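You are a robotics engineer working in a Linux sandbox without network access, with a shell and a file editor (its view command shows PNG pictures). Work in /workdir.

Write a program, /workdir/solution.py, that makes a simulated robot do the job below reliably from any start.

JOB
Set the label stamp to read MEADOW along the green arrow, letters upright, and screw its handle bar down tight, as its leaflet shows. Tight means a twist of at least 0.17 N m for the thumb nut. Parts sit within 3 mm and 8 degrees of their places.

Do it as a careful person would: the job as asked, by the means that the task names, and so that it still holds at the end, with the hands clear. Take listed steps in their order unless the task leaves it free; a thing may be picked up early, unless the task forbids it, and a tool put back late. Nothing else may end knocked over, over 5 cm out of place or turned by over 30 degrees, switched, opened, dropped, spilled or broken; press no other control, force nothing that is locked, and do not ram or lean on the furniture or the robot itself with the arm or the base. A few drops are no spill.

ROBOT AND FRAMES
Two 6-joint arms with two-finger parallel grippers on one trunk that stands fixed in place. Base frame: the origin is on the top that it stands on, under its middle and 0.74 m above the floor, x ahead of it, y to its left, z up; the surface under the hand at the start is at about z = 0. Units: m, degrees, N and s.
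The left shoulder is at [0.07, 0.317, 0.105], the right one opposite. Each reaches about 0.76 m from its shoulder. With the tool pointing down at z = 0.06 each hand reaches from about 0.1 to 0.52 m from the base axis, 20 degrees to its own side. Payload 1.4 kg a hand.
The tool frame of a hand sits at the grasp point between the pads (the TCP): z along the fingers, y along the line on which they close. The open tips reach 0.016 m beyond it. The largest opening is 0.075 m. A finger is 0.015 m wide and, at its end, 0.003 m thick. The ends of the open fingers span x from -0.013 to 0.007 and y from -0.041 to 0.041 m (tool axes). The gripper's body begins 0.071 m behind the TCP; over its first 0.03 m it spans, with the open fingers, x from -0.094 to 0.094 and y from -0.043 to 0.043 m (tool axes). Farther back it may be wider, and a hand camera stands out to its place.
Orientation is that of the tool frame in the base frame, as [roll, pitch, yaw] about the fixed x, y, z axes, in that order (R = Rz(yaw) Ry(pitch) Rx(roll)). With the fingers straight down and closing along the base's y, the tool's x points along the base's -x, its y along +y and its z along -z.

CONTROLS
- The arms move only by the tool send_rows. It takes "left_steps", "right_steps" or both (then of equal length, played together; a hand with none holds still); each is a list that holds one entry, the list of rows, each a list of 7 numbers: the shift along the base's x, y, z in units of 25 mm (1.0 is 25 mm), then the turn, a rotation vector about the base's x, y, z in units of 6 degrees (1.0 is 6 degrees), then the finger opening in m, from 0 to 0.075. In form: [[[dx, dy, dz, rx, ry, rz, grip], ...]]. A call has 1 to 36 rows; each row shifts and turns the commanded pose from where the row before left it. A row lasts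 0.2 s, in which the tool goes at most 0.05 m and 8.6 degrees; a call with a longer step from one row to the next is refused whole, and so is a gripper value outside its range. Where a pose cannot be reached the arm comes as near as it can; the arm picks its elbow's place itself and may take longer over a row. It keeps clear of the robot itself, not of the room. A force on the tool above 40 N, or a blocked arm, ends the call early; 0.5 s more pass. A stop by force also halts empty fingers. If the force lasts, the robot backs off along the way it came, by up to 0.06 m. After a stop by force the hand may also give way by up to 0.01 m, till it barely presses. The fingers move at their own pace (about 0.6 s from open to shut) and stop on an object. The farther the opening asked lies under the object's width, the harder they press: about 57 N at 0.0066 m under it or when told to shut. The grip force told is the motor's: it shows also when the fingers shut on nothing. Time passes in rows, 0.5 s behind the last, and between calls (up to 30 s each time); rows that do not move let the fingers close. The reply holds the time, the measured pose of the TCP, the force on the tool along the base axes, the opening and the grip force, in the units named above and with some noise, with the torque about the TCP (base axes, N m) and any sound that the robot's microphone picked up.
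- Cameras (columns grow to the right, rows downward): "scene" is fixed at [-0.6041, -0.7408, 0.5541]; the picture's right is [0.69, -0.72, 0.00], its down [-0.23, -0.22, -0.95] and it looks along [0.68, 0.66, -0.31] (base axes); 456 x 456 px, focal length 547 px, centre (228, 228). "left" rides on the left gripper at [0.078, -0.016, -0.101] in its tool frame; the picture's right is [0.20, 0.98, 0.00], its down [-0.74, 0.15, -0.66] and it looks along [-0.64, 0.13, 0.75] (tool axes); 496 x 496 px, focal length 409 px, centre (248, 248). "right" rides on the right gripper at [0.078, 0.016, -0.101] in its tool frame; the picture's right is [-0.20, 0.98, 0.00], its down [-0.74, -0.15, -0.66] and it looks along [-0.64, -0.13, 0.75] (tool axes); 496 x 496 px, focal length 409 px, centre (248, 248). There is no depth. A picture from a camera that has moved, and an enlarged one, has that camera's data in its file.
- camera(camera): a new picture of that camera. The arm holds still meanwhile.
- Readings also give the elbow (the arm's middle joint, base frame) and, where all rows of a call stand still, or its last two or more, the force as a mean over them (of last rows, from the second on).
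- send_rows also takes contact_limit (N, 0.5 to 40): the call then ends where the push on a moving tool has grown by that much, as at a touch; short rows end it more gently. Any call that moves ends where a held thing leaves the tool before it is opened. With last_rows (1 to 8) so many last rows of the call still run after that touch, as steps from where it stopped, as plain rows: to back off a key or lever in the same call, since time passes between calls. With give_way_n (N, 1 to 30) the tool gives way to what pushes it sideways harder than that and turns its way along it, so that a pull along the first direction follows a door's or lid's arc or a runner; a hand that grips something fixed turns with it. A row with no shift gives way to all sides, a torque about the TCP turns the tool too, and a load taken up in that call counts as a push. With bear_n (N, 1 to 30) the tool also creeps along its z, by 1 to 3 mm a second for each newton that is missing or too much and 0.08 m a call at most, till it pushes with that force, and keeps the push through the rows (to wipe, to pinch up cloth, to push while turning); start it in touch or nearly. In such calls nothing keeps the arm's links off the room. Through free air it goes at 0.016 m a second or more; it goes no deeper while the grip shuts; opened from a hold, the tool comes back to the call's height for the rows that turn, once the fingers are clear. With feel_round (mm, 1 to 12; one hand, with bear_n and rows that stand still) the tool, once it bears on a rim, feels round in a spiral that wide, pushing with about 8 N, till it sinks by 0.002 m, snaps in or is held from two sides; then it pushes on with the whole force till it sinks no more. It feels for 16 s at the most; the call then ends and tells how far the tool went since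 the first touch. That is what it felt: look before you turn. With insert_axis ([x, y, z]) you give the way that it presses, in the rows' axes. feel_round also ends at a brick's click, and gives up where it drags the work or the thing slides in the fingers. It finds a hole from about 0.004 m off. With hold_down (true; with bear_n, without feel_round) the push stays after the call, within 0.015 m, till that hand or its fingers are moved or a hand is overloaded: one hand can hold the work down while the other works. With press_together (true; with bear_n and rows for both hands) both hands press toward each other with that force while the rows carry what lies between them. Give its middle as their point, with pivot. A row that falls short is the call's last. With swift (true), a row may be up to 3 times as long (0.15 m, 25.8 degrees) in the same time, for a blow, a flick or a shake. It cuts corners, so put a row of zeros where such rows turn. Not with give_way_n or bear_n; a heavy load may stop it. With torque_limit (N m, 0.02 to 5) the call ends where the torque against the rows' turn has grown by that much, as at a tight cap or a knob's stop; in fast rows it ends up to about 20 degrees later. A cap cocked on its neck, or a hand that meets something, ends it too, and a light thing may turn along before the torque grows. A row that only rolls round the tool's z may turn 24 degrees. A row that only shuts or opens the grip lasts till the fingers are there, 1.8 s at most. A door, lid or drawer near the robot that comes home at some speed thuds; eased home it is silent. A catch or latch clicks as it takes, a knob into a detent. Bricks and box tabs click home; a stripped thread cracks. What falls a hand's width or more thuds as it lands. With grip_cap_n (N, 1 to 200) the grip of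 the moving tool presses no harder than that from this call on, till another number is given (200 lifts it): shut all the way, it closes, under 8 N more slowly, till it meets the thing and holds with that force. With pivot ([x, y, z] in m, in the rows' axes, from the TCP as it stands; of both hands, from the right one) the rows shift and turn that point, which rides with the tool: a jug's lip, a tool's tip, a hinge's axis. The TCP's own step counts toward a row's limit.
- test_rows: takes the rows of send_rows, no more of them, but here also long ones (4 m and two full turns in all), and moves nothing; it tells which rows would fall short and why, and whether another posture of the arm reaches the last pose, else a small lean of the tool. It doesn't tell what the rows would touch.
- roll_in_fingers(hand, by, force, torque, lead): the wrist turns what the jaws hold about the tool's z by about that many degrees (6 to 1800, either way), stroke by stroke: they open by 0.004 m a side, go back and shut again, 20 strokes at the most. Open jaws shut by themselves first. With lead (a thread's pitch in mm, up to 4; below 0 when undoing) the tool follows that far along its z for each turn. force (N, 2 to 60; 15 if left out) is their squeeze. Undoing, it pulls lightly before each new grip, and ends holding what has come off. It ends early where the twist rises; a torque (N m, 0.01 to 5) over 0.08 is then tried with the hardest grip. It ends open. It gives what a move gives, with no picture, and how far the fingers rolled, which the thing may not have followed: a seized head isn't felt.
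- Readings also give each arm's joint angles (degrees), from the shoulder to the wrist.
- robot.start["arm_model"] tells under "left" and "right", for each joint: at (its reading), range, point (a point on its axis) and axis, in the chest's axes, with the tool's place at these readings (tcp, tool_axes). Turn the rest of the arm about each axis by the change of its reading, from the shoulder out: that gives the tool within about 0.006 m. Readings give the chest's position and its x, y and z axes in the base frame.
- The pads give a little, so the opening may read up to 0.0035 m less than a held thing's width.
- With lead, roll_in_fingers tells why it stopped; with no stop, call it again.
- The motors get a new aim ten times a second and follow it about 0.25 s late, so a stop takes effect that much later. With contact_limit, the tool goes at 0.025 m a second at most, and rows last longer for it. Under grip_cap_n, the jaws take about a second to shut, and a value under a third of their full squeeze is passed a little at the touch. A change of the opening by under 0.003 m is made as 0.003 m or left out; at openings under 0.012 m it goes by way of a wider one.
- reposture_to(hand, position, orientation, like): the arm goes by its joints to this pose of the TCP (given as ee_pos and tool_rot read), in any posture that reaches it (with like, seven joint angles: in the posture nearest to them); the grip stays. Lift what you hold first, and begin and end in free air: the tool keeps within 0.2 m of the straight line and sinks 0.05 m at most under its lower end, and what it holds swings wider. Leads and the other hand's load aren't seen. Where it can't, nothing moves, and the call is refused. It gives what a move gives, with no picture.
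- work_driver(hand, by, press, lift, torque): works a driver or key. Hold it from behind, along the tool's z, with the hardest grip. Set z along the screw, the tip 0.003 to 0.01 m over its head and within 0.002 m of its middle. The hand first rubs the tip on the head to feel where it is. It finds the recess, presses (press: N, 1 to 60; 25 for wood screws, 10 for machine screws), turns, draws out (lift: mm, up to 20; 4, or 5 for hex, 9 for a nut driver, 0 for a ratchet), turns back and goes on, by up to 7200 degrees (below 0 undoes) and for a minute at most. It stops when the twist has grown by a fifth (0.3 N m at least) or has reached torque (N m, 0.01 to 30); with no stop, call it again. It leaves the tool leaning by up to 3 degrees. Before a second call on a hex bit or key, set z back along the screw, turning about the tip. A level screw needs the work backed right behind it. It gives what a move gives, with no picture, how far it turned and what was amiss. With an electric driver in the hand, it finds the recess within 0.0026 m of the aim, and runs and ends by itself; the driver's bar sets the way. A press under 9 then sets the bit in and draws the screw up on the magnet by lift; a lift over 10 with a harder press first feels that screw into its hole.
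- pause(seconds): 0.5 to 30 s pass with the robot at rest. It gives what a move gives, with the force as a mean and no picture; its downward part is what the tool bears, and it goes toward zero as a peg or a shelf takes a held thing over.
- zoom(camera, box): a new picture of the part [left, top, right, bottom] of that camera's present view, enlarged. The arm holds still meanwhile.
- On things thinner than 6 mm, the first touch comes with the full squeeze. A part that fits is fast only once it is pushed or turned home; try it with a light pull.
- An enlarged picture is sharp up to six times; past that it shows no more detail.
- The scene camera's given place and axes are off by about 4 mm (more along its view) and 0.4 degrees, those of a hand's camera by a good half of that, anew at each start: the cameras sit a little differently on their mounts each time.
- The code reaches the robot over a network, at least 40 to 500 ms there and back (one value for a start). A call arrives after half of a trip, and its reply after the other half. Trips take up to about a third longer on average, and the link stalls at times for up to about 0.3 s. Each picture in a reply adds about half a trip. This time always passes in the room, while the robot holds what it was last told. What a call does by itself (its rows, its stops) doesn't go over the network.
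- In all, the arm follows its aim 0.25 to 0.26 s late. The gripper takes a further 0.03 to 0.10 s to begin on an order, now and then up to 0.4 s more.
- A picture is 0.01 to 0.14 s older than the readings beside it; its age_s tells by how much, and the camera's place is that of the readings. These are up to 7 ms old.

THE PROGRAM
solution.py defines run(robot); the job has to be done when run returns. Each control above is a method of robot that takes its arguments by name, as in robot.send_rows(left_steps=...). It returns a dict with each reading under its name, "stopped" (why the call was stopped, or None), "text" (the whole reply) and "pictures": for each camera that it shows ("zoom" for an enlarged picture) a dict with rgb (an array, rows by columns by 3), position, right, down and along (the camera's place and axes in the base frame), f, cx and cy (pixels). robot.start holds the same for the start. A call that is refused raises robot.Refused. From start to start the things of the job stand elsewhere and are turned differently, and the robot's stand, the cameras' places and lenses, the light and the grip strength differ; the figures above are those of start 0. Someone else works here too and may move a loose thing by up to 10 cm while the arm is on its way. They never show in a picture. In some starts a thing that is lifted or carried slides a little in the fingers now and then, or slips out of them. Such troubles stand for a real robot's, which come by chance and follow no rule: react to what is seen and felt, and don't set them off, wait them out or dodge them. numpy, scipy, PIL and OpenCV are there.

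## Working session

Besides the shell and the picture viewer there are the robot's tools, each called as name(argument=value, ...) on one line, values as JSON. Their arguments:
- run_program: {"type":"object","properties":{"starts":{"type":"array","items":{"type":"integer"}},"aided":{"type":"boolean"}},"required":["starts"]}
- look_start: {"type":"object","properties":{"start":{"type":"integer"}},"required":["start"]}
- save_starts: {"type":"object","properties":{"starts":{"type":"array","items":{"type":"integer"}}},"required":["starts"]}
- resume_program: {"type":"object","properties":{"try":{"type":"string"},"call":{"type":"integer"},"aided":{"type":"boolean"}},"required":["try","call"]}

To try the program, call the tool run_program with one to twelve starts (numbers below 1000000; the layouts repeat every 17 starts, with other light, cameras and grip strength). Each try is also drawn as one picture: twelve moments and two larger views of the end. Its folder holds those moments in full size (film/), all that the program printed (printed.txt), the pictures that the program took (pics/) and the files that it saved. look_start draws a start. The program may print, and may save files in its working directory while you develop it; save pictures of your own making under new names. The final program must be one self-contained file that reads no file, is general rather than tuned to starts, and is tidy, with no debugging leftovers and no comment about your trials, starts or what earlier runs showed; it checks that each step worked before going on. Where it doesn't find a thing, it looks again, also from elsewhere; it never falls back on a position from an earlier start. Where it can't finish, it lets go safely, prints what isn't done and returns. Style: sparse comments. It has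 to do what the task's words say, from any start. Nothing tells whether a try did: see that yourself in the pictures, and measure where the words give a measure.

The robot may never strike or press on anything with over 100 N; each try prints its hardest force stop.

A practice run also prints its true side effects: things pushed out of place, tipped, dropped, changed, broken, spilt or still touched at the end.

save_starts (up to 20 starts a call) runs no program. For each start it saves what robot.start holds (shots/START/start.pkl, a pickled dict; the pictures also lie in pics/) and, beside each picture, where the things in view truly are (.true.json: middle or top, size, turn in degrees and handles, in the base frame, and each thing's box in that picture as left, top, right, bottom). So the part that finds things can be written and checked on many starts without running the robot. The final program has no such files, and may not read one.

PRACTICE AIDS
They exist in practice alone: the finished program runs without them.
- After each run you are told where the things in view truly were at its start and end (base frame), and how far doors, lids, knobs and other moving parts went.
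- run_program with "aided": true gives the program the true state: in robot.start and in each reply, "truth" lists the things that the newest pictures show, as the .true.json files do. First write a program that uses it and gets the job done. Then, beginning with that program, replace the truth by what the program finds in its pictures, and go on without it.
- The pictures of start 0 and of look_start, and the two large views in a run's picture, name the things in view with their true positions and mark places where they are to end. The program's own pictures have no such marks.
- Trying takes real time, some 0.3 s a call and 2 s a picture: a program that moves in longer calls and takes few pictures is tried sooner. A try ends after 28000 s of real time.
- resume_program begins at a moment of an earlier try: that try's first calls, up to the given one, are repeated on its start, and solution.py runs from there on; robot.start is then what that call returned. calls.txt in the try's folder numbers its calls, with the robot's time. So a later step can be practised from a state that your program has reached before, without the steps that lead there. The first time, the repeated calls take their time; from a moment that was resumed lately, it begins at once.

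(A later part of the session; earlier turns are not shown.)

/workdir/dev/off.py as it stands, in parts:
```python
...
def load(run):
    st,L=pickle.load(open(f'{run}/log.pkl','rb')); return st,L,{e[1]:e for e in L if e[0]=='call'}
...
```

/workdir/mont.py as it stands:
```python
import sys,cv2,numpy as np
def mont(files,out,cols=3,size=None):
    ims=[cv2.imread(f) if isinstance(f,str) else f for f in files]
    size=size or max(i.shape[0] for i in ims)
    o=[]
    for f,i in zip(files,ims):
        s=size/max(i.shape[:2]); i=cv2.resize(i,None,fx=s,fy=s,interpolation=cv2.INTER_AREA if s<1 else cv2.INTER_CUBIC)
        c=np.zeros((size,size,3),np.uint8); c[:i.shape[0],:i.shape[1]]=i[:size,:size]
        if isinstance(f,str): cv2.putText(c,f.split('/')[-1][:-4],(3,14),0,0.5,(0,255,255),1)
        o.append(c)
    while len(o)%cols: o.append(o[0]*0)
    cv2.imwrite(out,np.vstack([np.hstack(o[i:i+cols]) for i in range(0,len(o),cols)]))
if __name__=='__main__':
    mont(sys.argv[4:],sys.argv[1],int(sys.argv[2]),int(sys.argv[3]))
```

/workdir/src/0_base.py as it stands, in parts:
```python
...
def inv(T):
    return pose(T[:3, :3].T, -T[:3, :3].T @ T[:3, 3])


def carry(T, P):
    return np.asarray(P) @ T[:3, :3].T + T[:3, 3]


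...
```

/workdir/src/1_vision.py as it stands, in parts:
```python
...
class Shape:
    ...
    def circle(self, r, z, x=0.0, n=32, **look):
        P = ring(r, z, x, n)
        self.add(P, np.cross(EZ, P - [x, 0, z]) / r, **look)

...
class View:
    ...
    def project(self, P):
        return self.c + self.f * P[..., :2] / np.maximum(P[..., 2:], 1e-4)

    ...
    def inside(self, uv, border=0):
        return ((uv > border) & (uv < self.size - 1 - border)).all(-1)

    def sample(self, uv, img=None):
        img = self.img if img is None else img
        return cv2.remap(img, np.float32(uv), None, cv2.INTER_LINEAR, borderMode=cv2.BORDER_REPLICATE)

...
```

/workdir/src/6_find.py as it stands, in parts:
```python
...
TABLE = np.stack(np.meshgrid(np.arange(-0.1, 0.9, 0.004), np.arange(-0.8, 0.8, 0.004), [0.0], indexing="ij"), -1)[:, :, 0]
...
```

View /workdir/runs/014_start31/film.png

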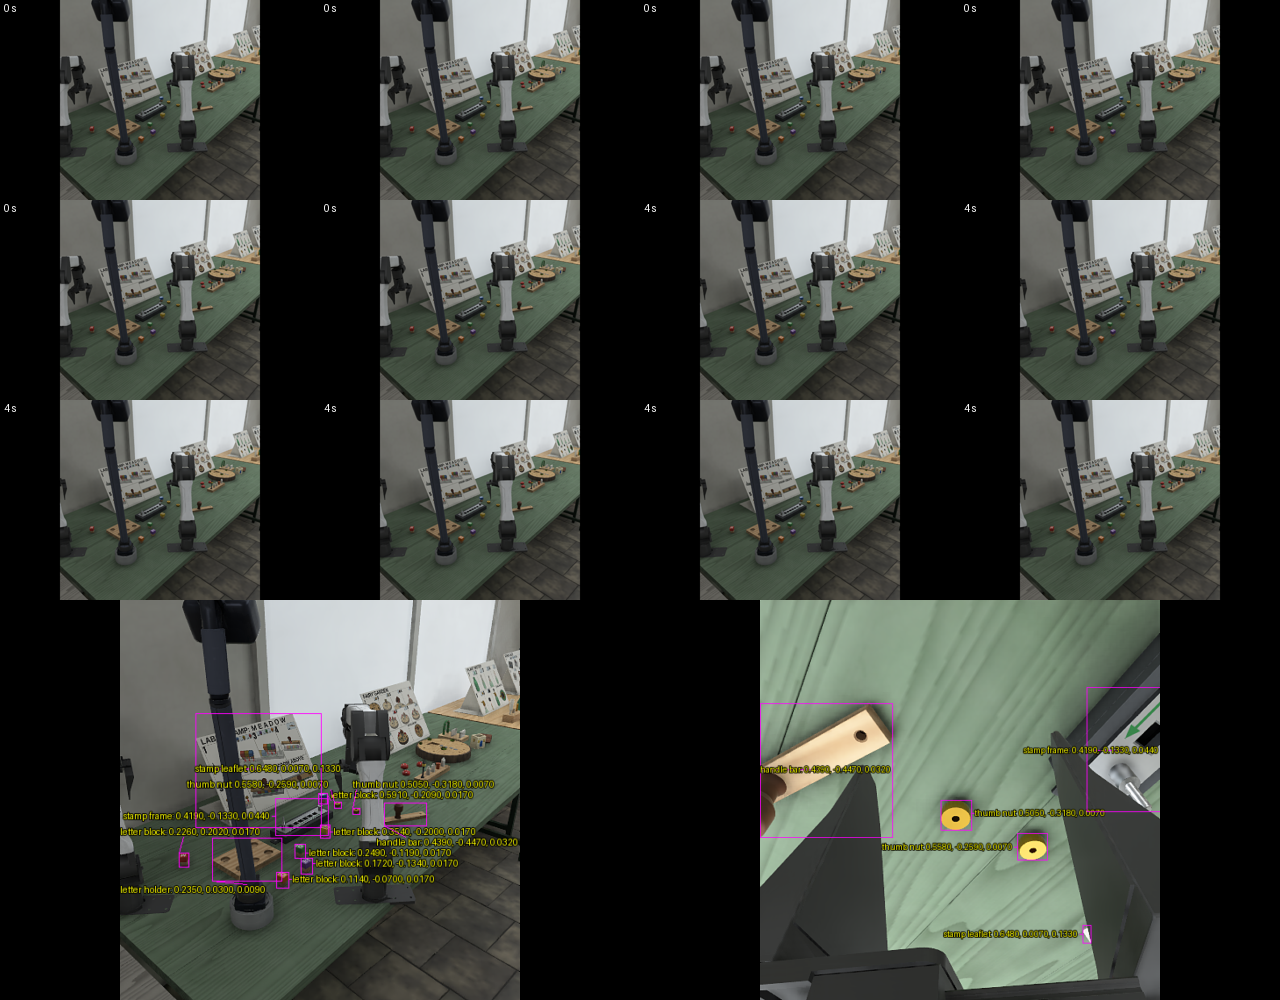

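```bash
cd /workdir && cat > t24.py <<'EOF'
exec(open('dev/off.py').read())
st,L,C=load('runs/014_start31')
print(st['text'])
for n,c in C.items():
    print(n,c[2],{k:(np.round(v,2).tolist() if not isinstance(v,str) else v) for k,v in c[3].items()}); 
print(C[4][4]['text'])
for s in range(17):
    r=pickle.load(open(f'shots/{s}/start.pkl','rb')); print(s,r['left_ee_pos'],r['right_ee_pos'],r['left_joint angles'],r['chest axes'][0])
EOF
python3 t24.py
```

```text
t: 0.0
left_ee_pos: [0.3972, 0.2933, 0.112]
left_tool_rot: [-179.3, -0.8, -179.6]
left_contact_force: [0.1, 0.7, 0.0]
left_wrist_torque: [-0.03, -0.04, -0.03]
left_grip_width: 0.075
left_grasp_force: 0.1
left_joint angles: [0.7, 25.1, 0.0, 76.9, 78.7, 89.3, 1.1]
left_elbow: [0.1919, 0.298, 0.344]
right_ee_pos: [0.3995, -0.2941, 0.1211]
right_tool_rot: [179.2, -1.0, 179.6]
right_contact_force: [-0.2, 0.6, 0.4]
right_wrist_torque: [0.03, 0.02, -0.03]
right_grip_width: 0.075
right_grasp_force: 0.0
right_joint angles: [0.5, 26.1, 0.0, 73.5, 81.4, 89.2, 0.9]
right_elbow: [0.1961, -0.2989, 0.342]
chest position: [0.0, 0.0001, 0.1049]
chest axes: [[1.0, 0.0, 0.0], [0.0, 1.0, 0.0], [0.0, 0.0, 1.0]]
1 camera {'camera': 'left'}
2 camera {'camera': 'right'}
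3 reposture_to {'hand': 'left', 'position': [0.4, 0.29, 0.11], 'orientation': [-179.3, -0.8, -179.6]}
4 send_rows {'left_steps': [[[-0.04, 0.51, 0.82, 0.0, -0.37, 0.36, 0.08], [-0.49, 0.82, -0.05, 0.14, 0.23, 0.37, 0.08], [-0.3, 0.86, 0.29, 0.02, -0.12, 0.64, 0.08], [-0.46, 1.02, 0.35, 0.04, -0.15, 0.8, 0.08], [-0.66, 1.12, 0.4, 0.06, -0.18, 0.94, 0.08], [-0.86, 1.11, 0.42, 0.09, -0.19, 1.05, 0.08], [-1.0, 0.99, 0.41, 0.12, -0.18, 1.08, 0.08], [-1.04, 0.79, 0.37, 0.13, -0.16, 1.03, 0.08], [-0.98, 0.57, 0.3, 0.13, -0.13, 0.91, 0.08], [-0.84, 0.37, 0.24, 0.12, -0.09, 0.76, 0.08], [-0.7, 0.24, 0.19, 0.1, -0.07, 0.62, 0.08], [-0.55, 0.15, 0.1, 0.08, -0.06, 0.49, 0.08], [0.0, 0.0, 0.0, 0.0, 0.0, 0.0, 0.08], [0.0, 0.0, 0.0, 0.0, 0.0, 0.0, 0.08], [0.34, 0.15, -0.1, -0.08, -0.13, 0.04, 0.08]]]}
t: 3.5
left_ee_pos: [0.3397, 0.398, 0.1636]
left_tool_rot: [179.5, 2.5, -160.4]
left_contact_force: [-1.2, -0.8, 0.4]
left_wrist_torque: [0.07, 0.07, -0.04]
left_grip_width: 0.075
left_grasp_force: 0.1
left_joint angles: [-19.0, 13.5, 0.0, 80.3, 83.7, 90.6, 0.6]
left_elbow: [0.137, 0.3272, 0.3621]
right_ee_pos: [0.3995, -0.2936, 0.1209]
right_tool_rot: [179.2, -0.9, 179.7]
right_contact_force: [0.1, -0.3, -0.4]
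right_wrist_torque: [0.04, -0.02, -0.01]
right_grip_width: 0.075
right_grasp_force: 0.0
right_joint angles: [0.6, 26.1, 0.0, 73.5, 81.4, 89.2, 0.9]
right_elbow: [0.1961, -0.2989, 0.342]
left joints allow a turn about the tool's z of: [120.0, -120.0]
the left forearm leant on something, up to 28 N
chest position: [0.0, 0.0001, 0.1049]
chest axes: [[1.0, 0.0001, 0.0], [-0.0001, 1.0, 0.0], [0.0, 0.0, 1.0]]
stops so far: 1
stopped in row 8 (left hand): the arm was blocked; the commanded pose is now the measured one
0 [0.2021, 0.6238, 0.1054] [0.3991, -0.2933, 0.1217] [-59.9, 23.0, 0.0, 81.4, 75.9, 90.6, -58.9] [1.0, 0.0, 0.0]
1 [0.398, 0.2934, 0.1132] [0.3979, -0.2935, 0.1216] [0.6, 25.0, 0.0, 76.7, 78.7, 89.2, 1.1] [1.0, 0.0, 0.0]
2 [0.3972, 0.2931, 0.1121] [0.398, -0.2939, 0.1212] [0.6, 25.1, 0.0, 76.8, 78.7, 89.2, 1.1] [1.0, 0.0, 0.0]
3 [0.3977, 0.293, 0.1125] [0.3991, -0.294, 0.1209] [0.6, 25.1, 0.0, 76.8, 78.7, 89.1, 1.1] [1.0, 0.0, 0.0]
4 [0.3986, 0.2937, 0.1126] [0.3985, -0.2941, 0.1212] [0.6, 25.2, 0.0, 76.6, 78.6, 89.4, 0.9] [1.0, 0.0, 0.0]
5 [0.3982, 0.2925, 0.1124] [0.3984, -0.2943, 0.1215] [0.7, 25.0, 0.0, 76.8, 78.4, 89.0, 1.1] [1.0, 0.0, 0.0]
6 [0.3981, 0.2933, 0.1116] [0.3999, -0.2948, 0.1212] [0.7, 25.0, 0.0, 77.1, 78.2, 89.3, 0.8] [1.0, 0.0, 0.0]
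7 [0.398, 0.2935, 0.1081] [0.3984, -0.2942, 0.1212] [0.6, 25.2, 0.0, 77.6, 77.8, 89.2, 1.0] [1.0, 0.0, 0.0]
8 [0.397, 0.2934, 0.1188] [0.3983, -0.2937, 0.1223] [0.6, 25.2, 0.0, 75.3, 80.2, 89.3, 1.0] [1.0, 0.0, 0.0]
9 [0.3975, 0.293, 0.113] [0.3989, -0.2934, 0.1214] [0.6, 25.0, 0.0, 76.8, 78.7, 89.0, 0.9] [1.0, 0.0, 0.0]
10 [0.3976, 0.2931, 0.1129] [0.3985, -0.2932, 0.1212] [0.6, 25.0, 0.0, 76.8, 78.7, 89.1, 1.0] [1.0, 0.0, 0.0]
11 [0.3983, 0.2942, 0.1126] [0.3976, -0.2951, 0.121] [0.5, 25.1, 0.0, 76.8, 78.5, 89.3, 0.9] [1.0, 0.0, 0.0]
12 [0.3972, 0.2935, 0.1131] [0.3986, -0.2937, 0.1218] [0.5, 25.1, 0.0, 76.6, 79.0, 89.1, 0.9] [1.0, 0.0, 0.0]
13 [0.3977, 0.2939, 0.1036] [0.3965, -0.2941, 0.1242] [0.5, 25.1, 0.0, 78.9, 76.7, 89.2, 1.0] [1.0, 0.0, 0.0]
14 [0.3972, 0.2932, 0.112] [0.3996, -0.2941, 0.1212] [0.7, 25.1, 0.0, 76.9, 78.7, 89.3, 1.1] [1.0, 0.0, 0.0]
15 [0.3977, 0.2928, 0.1129] [0.3981, -0.2934, 0.1213] [0.7, 25.1, 0.0, 76.7, 78.8, 89.2, 0.9] [1.0, 0.0, 0.0]
16 [0.3969, 0.2937, 0.1124] [0.3984, -0.2945, 0.1213] [0.5, 25.1, 0.0, 76.9, 78.8, 89.2, 1.0] [1.0, 0.0, 0.0]
```

```bash
cd /workdir && cat > t25.py <<'EOF'
exec(open('dev/off.py').read())
def hues(v):
    r,g,bl=np.moveaxis(np.log(v.img+6),2,0); z=.87*(r-bl)+1j*(g-(r+bl)/2)
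    t=z[(abs(z.imag-.22)<.14)&(abs(z.real)<.4)]; return z-np.median(t.real)-1j*np.median(t.imag)+.165j
ims=[]
for s in range(17):
    r=pickle.load(open(f'shots/{s}/start.pkl','rb')); v=View(r['pictures']['scene'])
    P=carry(inv(v.told),TABLE); uv=v.project(P); ok=v.inside(uv)&(P[...,2]>.02)
    im=(v.sample(uv)*ok[...,None]*v.gain).clip(0,255).astype(np.uint8)[...,::-1].copy()
    z=hues(v); t=(v.sample(uv,np.float32(abs(z-.165j)<.08))>.5)&ok
    t=cv2.morphologyEx(np.uint8(t),cv2.MORPH_OPEN,np.ones((7,7)))
    cv2.drawContours(im,cv2.findContours(t,1,1)[0],-1,(0,255,255),1)
    cv2.polylines(im,[cv2.convexHull(cv2.findNonZero(t))],True,(0,0,255),1)
    for y in(-.3,.3): cv2.circle(im,(int((y+.8)/.004),40),int(.25/.004),(255,0,0),1)
    if s==14: cv2.circle(im,(int((.398+.8)/.004),int(.44/.004)),3,(255,0,255),-1)
    ims.append(im[::-1,::-1])
ims+= [ims[0]*0]*3
cv2.imwrite('p.png',np.vstack([np.hstack(ims[i:i+4]) for i in range(0,20,4)]))
EOF
python3 t25.py
```

```text
(no output)
```

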